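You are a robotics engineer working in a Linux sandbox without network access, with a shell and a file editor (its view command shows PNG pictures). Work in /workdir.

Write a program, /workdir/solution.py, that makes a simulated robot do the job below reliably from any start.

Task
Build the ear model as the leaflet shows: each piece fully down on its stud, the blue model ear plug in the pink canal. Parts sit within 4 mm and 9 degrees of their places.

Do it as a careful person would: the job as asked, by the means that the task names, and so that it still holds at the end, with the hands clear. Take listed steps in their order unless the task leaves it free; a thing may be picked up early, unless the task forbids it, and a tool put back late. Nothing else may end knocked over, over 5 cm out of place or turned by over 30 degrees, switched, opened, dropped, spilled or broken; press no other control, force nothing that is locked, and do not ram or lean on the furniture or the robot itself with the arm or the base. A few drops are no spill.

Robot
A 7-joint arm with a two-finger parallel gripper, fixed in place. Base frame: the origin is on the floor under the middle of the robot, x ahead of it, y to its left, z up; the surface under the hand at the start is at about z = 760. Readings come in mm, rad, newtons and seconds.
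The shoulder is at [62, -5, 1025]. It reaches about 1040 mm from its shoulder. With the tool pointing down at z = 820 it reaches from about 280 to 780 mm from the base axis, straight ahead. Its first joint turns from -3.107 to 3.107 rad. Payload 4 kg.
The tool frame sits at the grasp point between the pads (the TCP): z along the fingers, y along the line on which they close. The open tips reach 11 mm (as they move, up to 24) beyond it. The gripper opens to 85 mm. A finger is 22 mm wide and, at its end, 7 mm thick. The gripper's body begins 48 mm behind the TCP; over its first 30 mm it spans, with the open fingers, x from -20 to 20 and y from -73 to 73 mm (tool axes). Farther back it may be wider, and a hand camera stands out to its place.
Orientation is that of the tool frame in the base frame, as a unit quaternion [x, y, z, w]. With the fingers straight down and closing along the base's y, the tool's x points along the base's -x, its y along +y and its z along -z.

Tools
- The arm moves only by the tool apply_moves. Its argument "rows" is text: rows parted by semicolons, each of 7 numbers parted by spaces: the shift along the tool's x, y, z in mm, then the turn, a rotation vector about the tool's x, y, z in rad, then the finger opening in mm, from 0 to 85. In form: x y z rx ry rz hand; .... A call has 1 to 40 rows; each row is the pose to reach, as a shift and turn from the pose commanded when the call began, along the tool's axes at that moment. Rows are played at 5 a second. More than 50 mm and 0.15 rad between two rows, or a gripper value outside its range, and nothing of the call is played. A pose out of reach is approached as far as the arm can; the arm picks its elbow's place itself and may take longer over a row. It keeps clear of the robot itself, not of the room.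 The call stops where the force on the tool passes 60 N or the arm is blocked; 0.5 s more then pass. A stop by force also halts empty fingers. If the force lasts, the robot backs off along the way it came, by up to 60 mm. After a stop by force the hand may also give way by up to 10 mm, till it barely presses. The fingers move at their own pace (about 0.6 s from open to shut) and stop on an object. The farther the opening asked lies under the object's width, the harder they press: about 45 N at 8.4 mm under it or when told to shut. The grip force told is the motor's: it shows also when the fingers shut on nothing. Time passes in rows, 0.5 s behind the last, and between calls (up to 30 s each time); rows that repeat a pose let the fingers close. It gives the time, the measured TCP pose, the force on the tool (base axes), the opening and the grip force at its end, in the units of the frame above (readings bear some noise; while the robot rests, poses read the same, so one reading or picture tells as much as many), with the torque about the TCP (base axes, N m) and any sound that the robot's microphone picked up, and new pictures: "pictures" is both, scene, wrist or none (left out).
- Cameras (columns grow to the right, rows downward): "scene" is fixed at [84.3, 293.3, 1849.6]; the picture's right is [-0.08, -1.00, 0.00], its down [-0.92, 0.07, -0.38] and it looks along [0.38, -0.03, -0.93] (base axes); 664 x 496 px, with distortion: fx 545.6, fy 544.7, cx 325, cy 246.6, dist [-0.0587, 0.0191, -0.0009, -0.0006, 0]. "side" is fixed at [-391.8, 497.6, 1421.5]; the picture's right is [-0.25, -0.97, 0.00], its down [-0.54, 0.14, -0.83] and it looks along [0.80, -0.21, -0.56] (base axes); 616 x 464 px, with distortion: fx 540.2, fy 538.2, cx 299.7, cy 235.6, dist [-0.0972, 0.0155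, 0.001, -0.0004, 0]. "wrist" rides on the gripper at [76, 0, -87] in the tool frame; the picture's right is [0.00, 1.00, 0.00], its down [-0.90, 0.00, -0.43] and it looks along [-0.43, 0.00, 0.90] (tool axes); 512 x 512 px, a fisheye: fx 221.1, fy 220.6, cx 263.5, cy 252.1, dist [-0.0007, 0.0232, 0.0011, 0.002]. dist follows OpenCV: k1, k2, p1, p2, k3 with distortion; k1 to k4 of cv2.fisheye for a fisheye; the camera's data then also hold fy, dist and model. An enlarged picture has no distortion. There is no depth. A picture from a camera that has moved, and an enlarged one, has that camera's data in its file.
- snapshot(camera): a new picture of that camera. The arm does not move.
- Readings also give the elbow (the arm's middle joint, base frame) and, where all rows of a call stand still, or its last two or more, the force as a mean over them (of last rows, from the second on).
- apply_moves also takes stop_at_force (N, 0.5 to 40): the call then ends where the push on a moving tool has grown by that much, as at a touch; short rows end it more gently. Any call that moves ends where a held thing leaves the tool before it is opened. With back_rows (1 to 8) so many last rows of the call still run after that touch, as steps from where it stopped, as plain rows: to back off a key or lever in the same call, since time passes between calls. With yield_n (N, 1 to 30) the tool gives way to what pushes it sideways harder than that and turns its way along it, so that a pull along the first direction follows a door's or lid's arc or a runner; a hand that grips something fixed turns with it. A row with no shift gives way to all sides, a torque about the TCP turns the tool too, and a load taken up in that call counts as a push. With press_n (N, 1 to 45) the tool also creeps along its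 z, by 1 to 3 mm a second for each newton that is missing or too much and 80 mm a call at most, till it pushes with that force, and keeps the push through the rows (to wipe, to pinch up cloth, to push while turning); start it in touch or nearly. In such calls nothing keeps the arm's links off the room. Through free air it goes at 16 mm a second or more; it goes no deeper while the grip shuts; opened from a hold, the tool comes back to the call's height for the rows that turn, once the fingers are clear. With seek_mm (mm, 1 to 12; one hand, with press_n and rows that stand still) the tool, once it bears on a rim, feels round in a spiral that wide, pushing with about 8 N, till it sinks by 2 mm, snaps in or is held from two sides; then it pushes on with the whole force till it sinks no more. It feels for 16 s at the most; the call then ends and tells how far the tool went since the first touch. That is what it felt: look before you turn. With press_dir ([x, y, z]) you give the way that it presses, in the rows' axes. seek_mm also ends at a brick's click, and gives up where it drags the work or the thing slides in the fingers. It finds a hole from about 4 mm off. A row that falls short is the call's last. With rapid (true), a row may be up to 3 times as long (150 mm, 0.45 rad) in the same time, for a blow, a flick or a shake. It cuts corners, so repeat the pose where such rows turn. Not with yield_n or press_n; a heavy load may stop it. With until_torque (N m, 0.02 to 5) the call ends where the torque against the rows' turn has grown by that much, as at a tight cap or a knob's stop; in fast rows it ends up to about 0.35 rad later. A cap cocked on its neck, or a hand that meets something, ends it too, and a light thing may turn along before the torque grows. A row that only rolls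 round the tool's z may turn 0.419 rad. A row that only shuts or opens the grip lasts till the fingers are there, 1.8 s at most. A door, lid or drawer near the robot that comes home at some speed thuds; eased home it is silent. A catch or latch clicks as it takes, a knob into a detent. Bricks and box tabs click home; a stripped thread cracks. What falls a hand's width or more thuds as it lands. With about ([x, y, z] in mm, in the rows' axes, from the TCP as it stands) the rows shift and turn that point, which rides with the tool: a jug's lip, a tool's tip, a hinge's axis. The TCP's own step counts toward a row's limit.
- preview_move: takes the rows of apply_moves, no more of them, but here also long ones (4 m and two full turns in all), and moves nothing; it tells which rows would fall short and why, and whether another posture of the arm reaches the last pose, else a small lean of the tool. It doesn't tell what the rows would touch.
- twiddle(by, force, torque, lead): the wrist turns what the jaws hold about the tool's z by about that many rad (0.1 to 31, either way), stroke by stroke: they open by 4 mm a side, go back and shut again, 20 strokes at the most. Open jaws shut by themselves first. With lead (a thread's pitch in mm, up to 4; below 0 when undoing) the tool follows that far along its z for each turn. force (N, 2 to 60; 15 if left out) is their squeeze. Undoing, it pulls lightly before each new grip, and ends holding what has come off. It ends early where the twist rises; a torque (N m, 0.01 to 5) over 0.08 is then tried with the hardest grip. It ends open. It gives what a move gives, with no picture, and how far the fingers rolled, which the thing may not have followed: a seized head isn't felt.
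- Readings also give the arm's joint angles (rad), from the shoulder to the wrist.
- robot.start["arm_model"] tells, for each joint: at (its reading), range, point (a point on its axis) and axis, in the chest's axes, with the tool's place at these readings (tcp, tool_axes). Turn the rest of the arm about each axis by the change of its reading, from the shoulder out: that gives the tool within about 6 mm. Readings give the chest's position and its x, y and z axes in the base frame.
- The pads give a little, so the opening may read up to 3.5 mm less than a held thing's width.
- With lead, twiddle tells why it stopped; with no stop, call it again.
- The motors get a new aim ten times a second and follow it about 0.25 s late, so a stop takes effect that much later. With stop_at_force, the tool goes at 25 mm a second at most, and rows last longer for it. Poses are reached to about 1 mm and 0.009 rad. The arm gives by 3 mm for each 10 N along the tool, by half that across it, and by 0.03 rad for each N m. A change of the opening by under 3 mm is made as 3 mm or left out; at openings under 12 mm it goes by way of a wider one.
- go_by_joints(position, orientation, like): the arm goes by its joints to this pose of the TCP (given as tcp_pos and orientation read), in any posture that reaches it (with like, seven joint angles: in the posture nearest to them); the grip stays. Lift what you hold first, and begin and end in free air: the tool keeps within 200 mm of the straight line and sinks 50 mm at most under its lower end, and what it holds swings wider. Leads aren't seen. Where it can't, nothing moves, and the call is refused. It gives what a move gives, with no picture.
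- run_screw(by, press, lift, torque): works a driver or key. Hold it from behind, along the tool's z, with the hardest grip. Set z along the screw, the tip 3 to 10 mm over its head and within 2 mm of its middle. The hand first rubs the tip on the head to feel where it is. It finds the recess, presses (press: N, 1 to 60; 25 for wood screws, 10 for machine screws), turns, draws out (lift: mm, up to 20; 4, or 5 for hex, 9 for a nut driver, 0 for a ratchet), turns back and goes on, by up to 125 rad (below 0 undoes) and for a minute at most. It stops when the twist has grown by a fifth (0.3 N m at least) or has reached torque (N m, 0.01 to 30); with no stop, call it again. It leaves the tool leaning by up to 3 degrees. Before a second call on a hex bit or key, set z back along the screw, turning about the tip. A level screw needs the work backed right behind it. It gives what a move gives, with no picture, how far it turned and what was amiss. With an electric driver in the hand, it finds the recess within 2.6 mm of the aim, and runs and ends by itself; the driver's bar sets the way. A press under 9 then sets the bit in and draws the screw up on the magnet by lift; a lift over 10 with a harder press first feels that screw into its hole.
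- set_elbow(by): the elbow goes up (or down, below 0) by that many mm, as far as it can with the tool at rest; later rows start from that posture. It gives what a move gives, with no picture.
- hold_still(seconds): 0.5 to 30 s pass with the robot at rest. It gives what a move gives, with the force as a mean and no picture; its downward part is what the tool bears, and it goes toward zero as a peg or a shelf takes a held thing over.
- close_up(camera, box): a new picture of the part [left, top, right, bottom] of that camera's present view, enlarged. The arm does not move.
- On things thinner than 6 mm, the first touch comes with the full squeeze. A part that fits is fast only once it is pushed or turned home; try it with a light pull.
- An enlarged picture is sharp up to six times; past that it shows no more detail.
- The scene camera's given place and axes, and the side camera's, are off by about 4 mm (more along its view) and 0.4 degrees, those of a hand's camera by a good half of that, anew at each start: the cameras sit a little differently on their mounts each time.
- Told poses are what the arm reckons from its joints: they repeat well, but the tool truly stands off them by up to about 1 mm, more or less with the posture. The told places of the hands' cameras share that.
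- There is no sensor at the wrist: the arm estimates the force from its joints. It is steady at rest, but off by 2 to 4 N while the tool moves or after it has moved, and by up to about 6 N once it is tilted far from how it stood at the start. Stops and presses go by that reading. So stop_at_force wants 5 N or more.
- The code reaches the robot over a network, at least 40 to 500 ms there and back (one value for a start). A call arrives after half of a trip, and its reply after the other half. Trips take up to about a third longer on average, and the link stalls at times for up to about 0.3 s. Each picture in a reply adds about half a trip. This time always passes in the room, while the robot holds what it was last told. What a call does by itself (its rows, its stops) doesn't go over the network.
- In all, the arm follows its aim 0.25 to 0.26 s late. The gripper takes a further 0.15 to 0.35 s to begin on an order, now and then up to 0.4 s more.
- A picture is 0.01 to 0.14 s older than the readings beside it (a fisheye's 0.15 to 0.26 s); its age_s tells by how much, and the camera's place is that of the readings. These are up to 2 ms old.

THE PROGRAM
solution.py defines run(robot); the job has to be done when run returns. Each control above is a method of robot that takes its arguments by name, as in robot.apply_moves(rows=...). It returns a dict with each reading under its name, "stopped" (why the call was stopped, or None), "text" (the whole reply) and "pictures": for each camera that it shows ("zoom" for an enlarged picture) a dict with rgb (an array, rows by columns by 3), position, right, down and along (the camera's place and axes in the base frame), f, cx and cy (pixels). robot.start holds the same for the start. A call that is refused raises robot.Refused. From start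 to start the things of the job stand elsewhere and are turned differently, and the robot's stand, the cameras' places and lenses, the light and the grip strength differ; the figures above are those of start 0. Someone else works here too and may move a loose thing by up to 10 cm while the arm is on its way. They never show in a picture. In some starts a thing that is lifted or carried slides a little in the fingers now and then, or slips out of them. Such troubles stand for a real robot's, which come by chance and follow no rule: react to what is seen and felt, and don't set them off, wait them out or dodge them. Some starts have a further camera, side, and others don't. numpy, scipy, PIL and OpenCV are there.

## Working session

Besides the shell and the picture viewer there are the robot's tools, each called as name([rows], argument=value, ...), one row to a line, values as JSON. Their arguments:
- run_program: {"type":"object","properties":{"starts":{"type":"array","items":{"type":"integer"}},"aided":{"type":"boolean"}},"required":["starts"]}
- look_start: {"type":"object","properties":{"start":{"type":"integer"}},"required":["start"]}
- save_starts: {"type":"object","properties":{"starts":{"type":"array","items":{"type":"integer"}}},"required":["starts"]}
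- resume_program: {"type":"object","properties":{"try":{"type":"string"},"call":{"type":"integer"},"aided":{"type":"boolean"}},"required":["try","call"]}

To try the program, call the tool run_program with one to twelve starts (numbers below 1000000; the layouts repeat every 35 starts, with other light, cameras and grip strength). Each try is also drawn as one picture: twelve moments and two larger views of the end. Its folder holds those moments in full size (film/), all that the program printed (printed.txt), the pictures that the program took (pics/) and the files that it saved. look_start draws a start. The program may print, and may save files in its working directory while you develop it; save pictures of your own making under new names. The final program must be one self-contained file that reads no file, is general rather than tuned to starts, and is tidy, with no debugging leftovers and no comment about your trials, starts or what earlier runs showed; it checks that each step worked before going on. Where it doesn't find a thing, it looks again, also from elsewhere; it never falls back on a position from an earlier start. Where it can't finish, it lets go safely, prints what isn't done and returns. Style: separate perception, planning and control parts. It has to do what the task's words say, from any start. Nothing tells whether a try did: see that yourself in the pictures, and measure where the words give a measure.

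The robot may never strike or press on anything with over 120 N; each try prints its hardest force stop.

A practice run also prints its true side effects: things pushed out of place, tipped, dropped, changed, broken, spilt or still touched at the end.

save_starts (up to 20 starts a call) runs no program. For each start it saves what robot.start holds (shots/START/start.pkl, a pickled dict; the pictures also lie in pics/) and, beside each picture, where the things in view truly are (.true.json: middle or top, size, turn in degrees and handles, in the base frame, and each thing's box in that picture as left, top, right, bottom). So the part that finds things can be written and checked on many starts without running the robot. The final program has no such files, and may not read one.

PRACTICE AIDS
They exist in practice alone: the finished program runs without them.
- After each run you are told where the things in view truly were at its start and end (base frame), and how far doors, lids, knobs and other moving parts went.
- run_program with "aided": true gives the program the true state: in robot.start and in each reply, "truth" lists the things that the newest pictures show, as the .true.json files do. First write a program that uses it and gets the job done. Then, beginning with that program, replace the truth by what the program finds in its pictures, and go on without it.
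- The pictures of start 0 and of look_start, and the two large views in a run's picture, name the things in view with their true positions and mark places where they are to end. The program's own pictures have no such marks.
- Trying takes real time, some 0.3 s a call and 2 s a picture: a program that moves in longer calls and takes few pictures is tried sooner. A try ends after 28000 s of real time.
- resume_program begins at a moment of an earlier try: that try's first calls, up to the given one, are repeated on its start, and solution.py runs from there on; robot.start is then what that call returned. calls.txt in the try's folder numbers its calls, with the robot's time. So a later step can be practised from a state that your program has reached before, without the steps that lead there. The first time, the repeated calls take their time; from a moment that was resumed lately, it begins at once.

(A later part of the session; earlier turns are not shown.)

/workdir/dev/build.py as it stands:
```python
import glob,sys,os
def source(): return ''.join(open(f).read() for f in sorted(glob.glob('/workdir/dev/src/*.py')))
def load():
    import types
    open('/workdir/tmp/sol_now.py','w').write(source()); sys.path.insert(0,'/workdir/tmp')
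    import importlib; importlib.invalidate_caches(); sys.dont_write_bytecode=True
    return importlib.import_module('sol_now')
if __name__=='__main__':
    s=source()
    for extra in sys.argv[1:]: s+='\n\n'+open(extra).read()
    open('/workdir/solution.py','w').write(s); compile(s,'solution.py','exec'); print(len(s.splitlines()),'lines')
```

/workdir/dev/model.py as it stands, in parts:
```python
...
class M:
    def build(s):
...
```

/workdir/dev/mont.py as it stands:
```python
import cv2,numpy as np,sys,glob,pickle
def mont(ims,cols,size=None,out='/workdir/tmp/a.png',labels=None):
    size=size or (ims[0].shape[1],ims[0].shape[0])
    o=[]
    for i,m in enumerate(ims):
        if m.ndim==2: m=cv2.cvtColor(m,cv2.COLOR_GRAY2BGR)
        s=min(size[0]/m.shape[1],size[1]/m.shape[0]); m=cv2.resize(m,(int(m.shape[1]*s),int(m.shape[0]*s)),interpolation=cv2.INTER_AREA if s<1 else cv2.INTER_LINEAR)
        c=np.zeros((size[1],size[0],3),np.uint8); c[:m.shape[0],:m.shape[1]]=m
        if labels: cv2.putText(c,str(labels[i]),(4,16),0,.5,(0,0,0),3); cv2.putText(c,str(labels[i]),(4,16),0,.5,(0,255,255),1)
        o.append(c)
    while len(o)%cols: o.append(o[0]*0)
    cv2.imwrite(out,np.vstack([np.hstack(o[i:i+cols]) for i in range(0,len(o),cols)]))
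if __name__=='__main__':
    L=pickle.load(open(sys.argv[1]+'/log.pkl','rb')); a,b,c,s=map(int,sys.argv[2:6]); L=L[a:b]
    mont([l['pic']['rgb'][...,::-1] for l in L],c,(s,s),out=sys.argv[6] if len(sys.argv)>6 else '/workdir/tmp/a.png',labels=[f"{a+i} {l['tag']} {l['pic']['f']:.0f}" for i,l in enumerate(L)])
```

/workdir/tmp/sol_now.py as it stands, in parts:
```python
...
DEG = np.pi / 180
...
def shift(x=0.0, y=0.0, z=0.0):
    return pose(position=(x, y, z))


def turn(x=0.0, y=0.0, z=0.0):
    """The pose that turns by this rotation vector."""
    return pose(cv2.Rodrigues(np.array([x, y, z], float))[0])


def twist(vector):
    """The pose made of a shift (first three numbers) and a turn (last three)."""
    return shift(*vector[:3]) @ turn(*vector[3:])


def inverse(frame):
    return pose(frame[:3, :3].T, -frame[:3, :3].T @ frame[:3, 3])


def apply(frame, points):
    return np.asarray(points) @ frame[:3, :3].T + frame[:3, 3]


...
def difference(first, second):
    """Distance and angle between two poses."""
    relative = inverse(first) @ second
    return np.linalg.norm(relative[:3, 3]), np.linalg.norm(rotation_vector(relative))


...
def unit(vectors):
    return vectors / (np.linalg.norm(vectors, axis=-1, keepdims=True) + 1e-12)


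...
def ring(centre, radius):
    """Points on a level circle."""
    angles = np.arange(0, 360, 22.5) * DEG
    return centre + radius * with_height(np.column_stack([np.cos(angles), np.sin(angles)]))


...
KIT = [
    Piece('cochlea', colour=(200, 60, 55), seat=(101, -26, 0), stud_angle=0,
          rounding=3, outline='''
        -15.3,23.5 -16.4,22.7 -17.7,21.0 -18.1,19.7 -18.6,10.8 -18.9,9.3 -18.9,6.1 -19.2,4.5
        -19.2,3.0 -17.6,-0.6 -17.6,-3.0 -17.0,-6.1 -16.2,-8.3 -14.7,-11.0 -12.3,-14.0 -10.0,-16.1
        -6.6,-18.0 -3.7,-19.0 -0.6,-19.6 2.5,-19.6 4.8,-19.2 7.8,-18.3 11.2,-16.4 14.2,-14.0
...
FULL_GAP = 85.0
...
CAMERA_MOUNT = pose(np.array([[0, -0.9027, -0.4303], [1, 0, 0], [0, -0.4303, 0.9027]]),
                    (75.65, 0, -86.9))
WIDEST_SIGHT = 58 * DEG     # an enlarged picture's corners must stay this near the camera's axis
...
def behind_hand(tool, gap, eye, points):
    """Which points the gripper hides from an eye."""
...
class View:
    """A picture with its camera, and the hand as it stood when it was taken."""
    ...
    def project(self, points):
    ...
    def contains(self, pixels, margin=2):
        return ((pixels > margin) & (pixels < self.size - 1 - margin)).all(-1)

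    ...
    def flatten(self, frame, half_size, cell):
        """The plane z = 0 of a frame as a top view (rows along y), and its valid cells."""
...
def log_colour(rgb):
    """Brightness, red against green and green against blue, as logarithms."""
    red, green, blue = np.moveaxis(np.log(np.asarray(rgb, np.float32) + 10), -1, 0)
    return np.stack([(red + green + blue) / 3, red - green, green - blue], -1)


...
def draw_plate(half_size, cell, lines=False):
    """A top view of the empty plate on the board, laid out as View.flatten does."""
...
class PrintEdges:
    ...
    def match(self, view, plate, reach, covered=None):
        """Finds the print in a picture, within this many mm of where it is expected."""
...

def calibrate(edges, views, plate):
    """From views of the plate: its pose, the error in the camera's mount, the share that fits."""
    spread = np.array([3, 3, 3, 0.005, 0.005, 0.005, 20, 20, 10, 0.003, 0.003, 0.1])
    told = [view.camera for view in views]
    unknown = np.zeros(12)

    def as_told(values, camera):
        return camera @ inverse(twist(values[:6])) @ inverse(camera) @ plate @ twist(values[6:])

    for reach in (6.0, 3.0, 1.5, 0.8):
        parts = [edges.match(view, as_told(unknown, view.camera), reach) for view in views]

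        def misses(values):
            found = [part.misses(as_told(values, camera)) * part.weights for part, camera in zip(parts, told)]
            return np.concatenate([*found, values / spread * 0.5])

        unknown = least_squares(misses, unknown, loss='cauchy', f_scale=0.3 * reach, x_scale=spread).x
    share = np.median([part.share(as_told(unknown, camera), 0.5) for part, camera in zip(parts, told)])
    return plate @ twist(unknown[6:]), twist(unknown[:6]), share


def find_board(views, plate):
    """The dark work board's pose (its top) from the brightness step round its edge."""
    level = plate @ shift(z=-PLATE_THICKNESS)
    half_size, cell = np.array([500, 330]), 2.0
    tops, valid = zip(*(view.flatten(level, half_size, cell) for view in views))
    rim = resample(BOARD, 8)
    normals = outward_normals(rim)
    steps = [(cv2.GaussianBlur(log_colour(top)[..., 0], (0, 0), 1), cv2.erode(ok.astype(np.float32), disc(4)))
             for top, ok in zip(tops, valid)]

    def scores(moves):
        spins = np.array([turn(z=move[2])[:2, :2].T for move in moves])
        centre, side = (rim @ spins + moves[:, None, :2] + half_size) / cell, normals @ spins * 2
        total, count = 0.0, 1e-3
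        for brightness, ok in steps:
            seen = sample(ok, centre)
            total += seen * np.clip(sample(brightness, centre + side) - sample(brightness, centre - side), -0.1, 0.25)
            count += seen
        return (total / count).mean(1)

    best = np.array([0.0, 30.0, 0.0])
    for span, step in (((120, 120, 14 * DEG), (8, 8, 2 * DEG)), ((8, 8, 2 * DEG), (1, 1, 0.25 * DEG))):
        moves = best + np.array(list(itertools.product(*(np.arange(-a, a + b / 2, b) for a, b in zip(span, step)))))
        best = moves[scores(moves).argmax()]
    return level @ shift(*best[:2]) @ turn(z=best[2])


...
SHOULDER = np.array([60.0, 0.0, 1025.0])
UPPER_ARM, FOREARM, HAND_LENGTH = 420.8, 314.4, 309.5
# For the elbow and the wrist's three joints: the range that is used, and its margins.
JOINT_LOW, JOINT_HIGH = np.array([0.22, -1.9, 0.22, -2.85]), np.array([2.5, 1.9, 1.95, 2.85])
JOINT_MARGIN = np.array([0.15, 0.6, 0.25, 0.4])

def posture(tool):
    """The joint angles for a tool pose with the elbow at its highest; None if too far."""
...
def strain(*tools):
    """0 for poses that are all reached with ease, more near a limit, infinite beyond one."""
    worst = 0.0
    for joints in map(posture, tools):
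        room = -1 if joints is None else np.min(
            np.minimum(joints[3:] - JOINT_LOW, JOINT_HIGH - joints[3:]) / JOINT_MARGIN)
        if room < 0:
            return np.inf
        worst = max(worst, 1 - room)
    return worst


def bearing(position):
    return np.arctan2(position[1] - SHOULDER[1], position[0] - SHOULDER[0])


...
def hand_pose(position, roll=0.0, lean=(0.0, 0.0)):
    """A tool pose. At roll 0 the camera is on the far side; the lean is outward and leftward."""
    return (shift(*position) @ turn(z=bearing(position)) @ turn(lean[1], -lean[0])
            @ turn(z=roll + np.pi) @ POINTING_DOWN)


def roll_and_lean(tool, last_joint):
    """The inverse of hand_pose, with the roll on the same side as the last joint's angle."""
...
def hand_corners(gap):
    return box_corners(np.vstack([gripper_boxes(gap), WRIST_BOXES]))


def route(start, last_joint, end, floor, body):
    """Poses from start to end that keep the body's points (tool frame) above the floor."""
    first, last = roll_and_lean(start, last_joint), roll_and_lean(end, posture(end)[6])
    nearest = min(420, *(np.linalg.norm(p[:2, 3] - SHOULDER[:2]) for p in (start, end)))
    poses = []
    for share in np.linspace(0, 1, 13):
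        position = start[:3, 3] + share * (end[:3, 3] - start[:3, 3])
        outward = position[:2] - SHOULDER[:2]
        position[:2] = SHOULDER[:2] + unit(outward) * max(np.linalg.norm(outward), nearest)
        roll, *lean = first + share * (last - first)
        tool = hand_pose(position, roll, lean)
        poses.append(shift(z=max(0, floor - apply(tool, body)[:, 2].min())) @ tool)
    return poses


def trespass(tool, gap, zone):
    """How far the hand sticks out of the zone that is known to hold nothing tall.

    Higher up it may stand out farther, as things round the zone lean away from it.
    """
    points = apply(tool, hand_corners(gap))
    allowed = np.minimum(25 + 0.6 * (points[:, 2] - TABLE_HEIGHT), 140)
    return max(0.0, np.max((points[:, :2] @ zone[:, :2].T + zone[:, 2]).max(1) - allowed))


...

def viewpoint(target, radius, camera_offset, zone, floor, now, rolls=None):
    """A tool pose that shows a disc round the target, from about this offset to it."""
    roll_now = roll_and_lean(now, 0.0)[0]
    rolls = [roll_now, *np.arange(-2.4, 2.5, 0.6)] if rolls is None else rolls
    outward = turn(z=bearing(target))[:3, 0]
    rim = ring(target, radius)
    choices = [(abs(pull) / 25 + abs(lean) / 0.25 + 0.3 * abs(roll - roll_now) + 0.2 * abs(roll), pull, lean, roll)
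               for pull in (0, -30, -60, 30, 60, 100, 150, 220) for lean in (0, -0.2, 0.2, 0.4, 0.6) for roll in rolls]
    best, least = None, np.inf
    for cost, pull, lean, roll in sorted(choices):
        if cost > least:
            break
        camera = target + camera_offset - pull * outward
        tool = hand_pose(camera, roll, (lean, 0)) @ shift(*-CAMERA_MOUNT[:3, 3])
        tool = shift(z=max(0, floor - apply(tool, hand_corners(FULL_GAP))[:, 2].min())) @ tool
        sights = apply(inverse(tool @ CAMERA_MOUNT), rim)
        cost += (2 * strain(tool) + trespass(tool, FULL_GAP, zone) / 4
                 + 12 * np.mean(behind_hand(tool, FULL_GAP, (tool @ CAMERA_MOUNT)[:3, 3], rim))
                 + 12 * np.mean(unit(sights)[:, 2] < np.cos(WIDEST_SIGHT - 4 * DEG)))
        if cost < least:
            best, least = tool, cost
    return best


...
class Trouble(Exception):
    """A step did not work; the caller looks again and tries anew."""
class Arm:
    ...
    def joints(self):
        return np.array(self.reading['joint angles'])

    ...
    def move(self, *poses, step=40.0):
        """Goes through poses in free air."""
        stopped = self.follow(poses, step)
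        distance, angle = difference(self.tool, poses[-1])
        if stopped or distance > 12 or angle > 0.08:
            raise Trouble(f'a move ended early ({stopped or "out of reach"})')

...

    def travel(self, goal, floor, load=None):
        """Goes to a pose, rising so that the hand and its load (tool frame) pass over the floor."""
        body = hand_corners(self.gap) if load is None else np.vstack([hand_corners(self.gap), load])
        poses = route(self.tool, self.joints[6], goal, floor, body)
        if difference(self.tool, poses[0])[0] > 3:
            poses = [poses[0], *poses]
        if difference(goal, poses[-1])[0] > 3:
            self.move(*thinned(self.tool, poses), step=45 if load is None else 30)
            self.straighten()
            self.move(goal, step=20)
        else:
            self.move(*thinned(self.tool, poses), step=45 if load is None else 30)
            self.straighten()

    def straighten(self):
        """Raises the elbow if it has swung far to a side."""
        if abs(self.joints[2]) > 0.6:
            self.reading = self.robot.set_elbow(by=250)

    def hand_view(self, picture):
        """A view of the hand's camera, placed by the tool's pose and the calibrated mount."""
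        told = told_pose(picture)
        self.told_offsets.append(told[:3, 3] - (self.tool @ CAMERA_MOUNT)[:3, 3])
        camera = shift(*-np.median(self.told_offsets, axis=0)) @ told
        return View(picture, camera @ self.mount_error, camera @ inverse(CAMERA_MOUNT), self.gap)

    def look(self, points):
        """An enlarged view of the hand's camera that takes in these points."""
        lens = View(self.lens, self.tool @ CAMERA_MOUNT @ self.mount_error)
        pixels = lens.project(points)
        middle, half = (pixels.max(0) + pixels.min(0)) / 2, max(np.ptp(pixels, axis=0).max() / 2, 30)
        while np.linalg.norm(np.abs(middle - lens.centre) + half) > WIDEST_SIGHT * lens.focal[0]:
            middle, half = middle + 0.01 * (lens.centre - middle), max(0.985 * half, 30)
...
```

```bash
cd /workdir && python - <<'E'
s=open('dev/src/40_reach.py').read()
s=s.replace('''# For the elbow and the wrist's three joints: the range that is used, and its margins.
JOINT_LOW, JOINT_HIGH = np.array([0.22, -1.9, 0.22, -2.85]), np.array([2.5, 1.9, 1.95, 2.85])
JOINT_MARGIN = np.array([0.15, 0.6, 0.25, 0.4])''','''# The part of each joint's range that is used, clear of its stops and of singular postures.
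JOINT_LOW = np.array([-2.5, 0.12, -1.0, 0.22, -1.9, 0.22, -2.85])
JOINT_HIGH = np.array([2.5, 2.0, 1.0, 2.5, 1.9, 1.95, 2.85])
JOINT_MARGIN = np.array([0.3, 0.2, 0.3, 0.15, 0.6, 0.25, 0.4])''')
s=s.replace("np.minimum(joints[3:] - JOINT_LOW, JOINT_HIGH - joints[3:])","np.minimum(joints - JOINT_LOW, JOINT_HIGH - joints)")
a=s.index("def route("); b=s.index("def trespass")
s=s[:a]+'''def raised(tool, body, floor):
    """The pose, lifted if need be so that the body's points (tool frame) stay above the floor."""
    return shift(z=max(0, floor - apply(tool, body)[:, 2].min())) @ tool


def route(start, last_joint, end, floor, body):
    """Poses from above the start to above the end that keep the body over the floor."""
    first, last = roll_and_lean(start, last_joint), roll_and_lean(end, posture(end)[6])
    nearest = min(400, *(np.linalg.norm(p[:2, 3] - SHOULDER[:2]) for p in (start, end)))
    distance, angle = difference(start, end)
    poses = []
    for share in np.linspace(0, 1, 2 + int(max(distance / 40, angle / 0.11, abs(last - first)[0] / 0.11))):
        position = start[:3, 3] + share * (end[:3, 3] - start[:3, 3])
        outward = position[:2] - SHOULDER[:2]
        position[:2] = SHOULDER[:2] + unit(outward) * max(np.linalg.norm(outward), nearest)
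        roll, *lean = first + share * (last - first)
        tool = raised(hand_pose(position, roll, lean), body, floor)
        while posture(tool) is None or posture(tool)[3] < 0.9 * JOINT_LOW[3]:
            tool = shift(*-2 * unit(tool[:3, 3] - HAND_LENGTH * tool[:3, 2] - SHOULDER)) @ tool
        poses.append(tool)
    return poses


def turning_point(start, end):
    """An easy place between two poses for rolling the upright hand."""
    middle = (start[:3, 3] + end[:3, 3]) / 2
    outward = middle[:2] - SHOULDER[:2]
    place = SHOULDER[:2] + unit(outward) * np.clip(np.linalg.norm(outward), 300 + 0.7 * max(middle[2] - 860, 0), 620)
    return np.array([*place, middle[2]])


'''+s[b:]
s=s[:s.index("def viewpoint(")]+'''def viewpoint(target, radius, camera_offset, zone, floor, now, roll=None, side_lean=0.0):
    """A tool pose that shows a disc round the target, from about this offset to it."""
    roll_now = roll_and_lean(now, 0.0)[0]
    rolls = [roll_now, *np.arange(-2.4, 2.5, 0.6)] if roll is None else [roll]
    outward = turn(z=bearing(target))[:3, 0]
    rim = ring(target, radius)
    choices = [(abs(pull) / 25 + abs(lean) / 0.25 + 0.3 * abs(roll - roll_now) + 0.2 * abs(roll), pull, lean, roll)
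               for pull in (0, -30, -60, -100, 30, 60, 100, 150, 220)
               for lean in (0, -0.2, -0.4, 0.2, 0.4, 0.6) for roll in rolls]
    best, least = None, np.inf
    for cost, pull, lean, roll in sorted(choices):
        if cost > least:
            break
        tool = hand_pose(target + camera_offset - pull * outward, roll, (lean, side_lean))
        tool = raised(tool @ shift(*-CAMERA_MOUNT[:3, 3]), hand_corners(FULL_GAP), floor)
        camera = tool @ CAMERA_MOUNT
        cost += (2 * strain(tool) + trespass(tool, FULL_GAP, zone) / 4
                 + 12 * np.mean(behind_hand(tool, FULL_GAP, camera[:3, 3], rim))
                 + 12 * np.mean(unit(apply(inverse(camera), rim))[:, 2] < np.cos(WIDEST_SIGHT - 4 * DEG)))
        if cost < least:
            best, least = tool, cost
    return best
'''
open('dev/src/40_reach.py','w').write(s)
s=open('dev/src/50_arm.py').read()
a=s.index("    def travel("); b=s.index("    def hand_view")
s=s[:a]+'''    def travel(self, goal, floor, load=None):
        """Goes to a pose, rising so that the hand and its load (tool frame) pass over the floor."""
        body = hand_corners(self.gap) if load is None else np.vstack([hand_corners(self.gap), load])
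        step = 45 if load is None else 32
        roll_now, roll = roll_and_lean(self.tool, self.joints[6])[0], roll_and_lean(goal, posture(goal)[6])[0]
        if abs(roll - roll_now) > 1.2 or np.abs(self.joints[[2, 4]] - posture(self.tool)[[2, 4]]).max() > 0.5:
            place = turning_point(self.tool, goal)
            before, after = (raised(hand_pose(place, angle), body, floor + 25)
                             for angle in (np.clip(roll_now, -2.95, 2.95), np.clip(roll, -2.95, 2.95)))
            self.cross(before, floor, body, step)
            self.swing(after)
        self.cross(goal, floor, body, step)

    def cross(self, goal, floor, body, step):
        """Goes up, across and down, pausing at the corners so as not to cut them."""
        poses = route(self.tool, self.joints[6], goal, floor, body)
        rise = poses[:1] * 2 if difference(self.tool, poses[0])[0] > 5 else []
        sink = [poses[-1], poses[-1], goal] if difference(goal, poses[-1])[0] > 5 else [goal]
        self.move(*rise, *poses[1:-1], *sink, step=step)

    def swing(self, goal):
        """Turns the joints straight to a pose's plain posture; if refused, rows do the turning."""
        try:
            self.reading = self.robot.go_by_joints(
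                position=goal[:3, 3].tolist(), like=posture(goal).tolist(),
                orientation=Rotation.from_matrix(goal[:3, :3]).as_quat().tolist())
        except self.robot.Refused:
            return
        if self.reading['stopped']:
            raise Trouble(f'a move ended early ({self.reading["stopped"]})')

'''+s[b:]
open('dev/src/50_arm.py','w').write(s)
s=open('dev/src/32_base.py').read()
a=s.index("def calibrate("); b=s.index("def find_board")
s=s[:a]+'''def calibrate(edges, views, plate):
    """From views of the plate: its pose, the error in the camera's mount, the share that fits.

    The unknowns are the mount, the plate, and a small error of the arm in each view.
    """
    spread = np.array([(3, 0.005), (10, 0.003)] + [(0.4, 0.001)] * len(views)).repeat(3, axis=1)
    spread[1, 5] = 0.1
    unknown = np.zeros(spread.shape)

    def as_told(values):
        return [view.camera @ twist(error) @ inverse(twist(values[0])) @ inverse(view.camera)
                @ plate @ twist(values[1]) for view, error in zip(views, values[2:])]

    def misses(flat, parts, weights):
        found = [part.misses(frame) for part, frame in zip(parts, as_told(flat.reshape(-1, 6)))]
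        return np.r_[np.concatenate(found) * weights, flat / spread.ravel()]

    for reach in (7.0, 4.0, 2.0, 1.0, 0.8):
        parts = [edges.match(view, frame, reach) for view, frame in zip(views, as_told(unknown))]
        trust = np.concatenate([part.weights for part in parts])
        for _ in range(3):
            miss = misses(unknown.ravel(), parts, 1.0)[:len(trust)]
            weights = trust / (1 + (miss / (0.4 * reach)) ** 2) / reach
            unknown = least_squares(misses, unknown.ravel(), x_scale=spread.ravel(), max_nfev=3,
                                    args=(parts, weights)).x.reshape(-1, 6)
    shares = [part.share(frame, 0.4) for part, frame in zip(parts, as_told(unknown))]
    return plate @ twist(unknown[1]), twist(unknown[0]), np.median(shares)


'''+s[b:]
open('dev/src/32_base.py','w').write(s)
E
cat > dev/data.py <<'E'
import sys; sys.path.insert(0,'/workdir/dev')
import build,time,pickle,json,glob; S=build.load()
from sol_now import *
from mont import mont
PK={p.name:p for p in KIT}
def V(d): return View(d['picture'],d['camera'],d['tool'],d['gap'])
def logs(pat='runs/010*'):
    for f in sorted(glob.glob(pat+'/log.pkl')): yield f.split('/')[1],pickle.load(open(f,'rb'))
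E
cat > tmp/v.py <<'E'
import sys; sys.path.insert(0,'/workdir/dev')
from data import *
from collections import defaultdict
C=defaultdict(list); Wh=[]
for n,L in logs():
    plate=L['plate']; W=[]
    ref=draw_plate(np.array([160,83]),2.)
    for d in L['calib']:
        top,ok=V(d).flatten(plate,(160,83),2.); W.append(np.median((log_colour(top)-log_colour(ref))[ok],0))
    w=np.median(W,0); print(n,'white',np.round(w,2),np.round(np.std(W,0),3))
    for d in L['survey']:
        v=V(d)
        for p in KIT:
            if p.name not in L['truth']: continue
            t=L['truth'][p.name]; c=np.array(t['centre'],float)
            if not v.contains(v.project(ring(c,p.radius))).all(): continue
            top,ok=v.flatten(shift(*c),(p.radius*.8,)*2,1.); k=log_colour(top).reshape(-1,3)-w
            dd=np.linalg.norm((k-log_colour(p.colour))*[1,3,3],axis=1); m=k[np.argsort(dd)[:int(cv2.contourArea(p.outline.astype(np.float32))*.7)]]
            C[p.name].append(np.r_[np.median(m,0),m.std(0)])
        for nm,pt in (('board',apply(plate,[-200,-60,-14])),('board',apply(plate,[200,100,-14])),('table',apply(plate,[-420,0,-22])),('table',apply(plate,[420,100,-22])),('table',apply(plate,[-420,150,-22]))):
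            if v.contains(v.project(ring(pt,30))).all():
                k=log_colour(v.flatten(shift(*pt),(20,20),1.)[0]).reshape(-1,3)-w; C[nm].append(np.r_[np.median(k,0),k.std(0)])
col={}
for n,c in C.items():
    c=np.array(c); m=np.median(c,0); g=m[0]-(m[1]-m[2])/3; rgb=np.exp([g+m[1],g,g-m[2]])-10; col[n]=np.round(rgb)
    print('%-20s'%n,len(c),np.round(m[:3],2),'between',np.round(c[:,:3].std(0),2),'within',np.round(m[3:],2),np.round(rgb))
pickle.dump(col,open('tmp/colours.pkl','wb'))
E
python tmp/v.py
```

```text
010_start19 white [-0.25 -0.02 -0.04] [0.055 0.001 0.002]
010_start22 white [-0.08 -0.    0.02] [0.032 0.001 0.002]
010_start25 white [-0.22 -0.05 -0.09] [0.039 0.002 0.002]
010_start28 white [-0.02 -0.11 -0.07] [0.062 0.002 0.003]
010_start33 white [-0.15  0.05  0.03] [0.069 0.002 0.007]
010_start6 white [-0.32  0.03  0.03] [0.017 0.001 0.001]
010_start8 white [-0.23  0.01 -0.  ] [0.048 0.002 0.004]
nerve                11 [4.97 0.18 1.1 ] between [0.16 0.01 0.04] within [0.15 0.01 0.08] [225. 187.  55.]
wide canal piece     9 [4.97 0.45 0.09] between [0.06 0.03 0.01] within [0.12 0.03 0.01] [190. 118. 107.]
model ear plug       11 [ 4.58 -0.62 -0.48] between [0.11 0.05 0.01] within [0.19 0.07 0.03] [ 45.  92. 155.]
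board                22 [4.49 0.17 0.19] between [0.09 0.1  0.03] within [0.08 0.03 0.02] [97. 80. 64.]
table                31 [4.79 0.12 0.2 ] between [0.1  0.01 0.02] within [0.03 0.01 0.01] [129. 114.  91.]
hammer bone          7 [5.44 0.04 0.07] between [0.05 0.   0.  ] within [0.06 0.01 0.01] [232. 222. 207.]
outer ear            4 [5.12 0.25 0.19] between [0.03 0.01 0.  ] within [0.11 0.02 0.02] [201. 154. 126.]
balance organ        11 [ 4.67 -0.67  0.  ] between [0.12 0.01 0.01] within [0.21 0.05 0.01] [ 58. 123. 123.]
stirrup bone         9 [ 4.77 -0.29  0.47] between [0.06 0.01 0.02] within [0.17 0.02 0.03] [103. 142.  85.]
eardrum              8 [ 5.09  0.22 -0.28] between [0.03 0.01 0.01] within [0.09 0.01 0.01] [160. 127. 172.]
narrow canal piece   11 [5.21 0.09 0.23] between [0.05 0.   0.01] within [0.11 0.01 0.02] [199. 181. 142.]
cochlea              9 [4.73 0.74 0.14] between [0.09 0.01 0.01] within [0.13 0.02 0.02] [186.  83.  71.]
anvil bone           10 [4.88 0.35 0.7 ] between [0.14 0.01 0.01] within [0.2  0.02 0.03] [200. 137.  63.]
throat tube          7 [4.69 0.49 0.29] between [0.03 0.01 0.  ] within [0.13 0.01 0.02] [157.  92.  66.]
```

```bash
cd /workdir && python dev/export.py >/dev/null; cat > tmp/v.py <<'E'
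import sys; sys.path.insert(0,'/workdir/dev')
from data import *
ims=[];lab=[]
for n,L in logs():
    for k,vs in L['close'].items():
        t=L['truth'][k]
        if t['tilt']>40 or k.startswith('narrow'):
            for d in vs: ims.append(d['picture']['rgb'][...,::-1]); lab.append(f"{n[9:]} {k[:4]} {t['tilt']}")
mont(ims,9,(200,200),labels=lab)
E
rm -f tmp/a.png; python tmp/v.py
```

```text
(no output)
```

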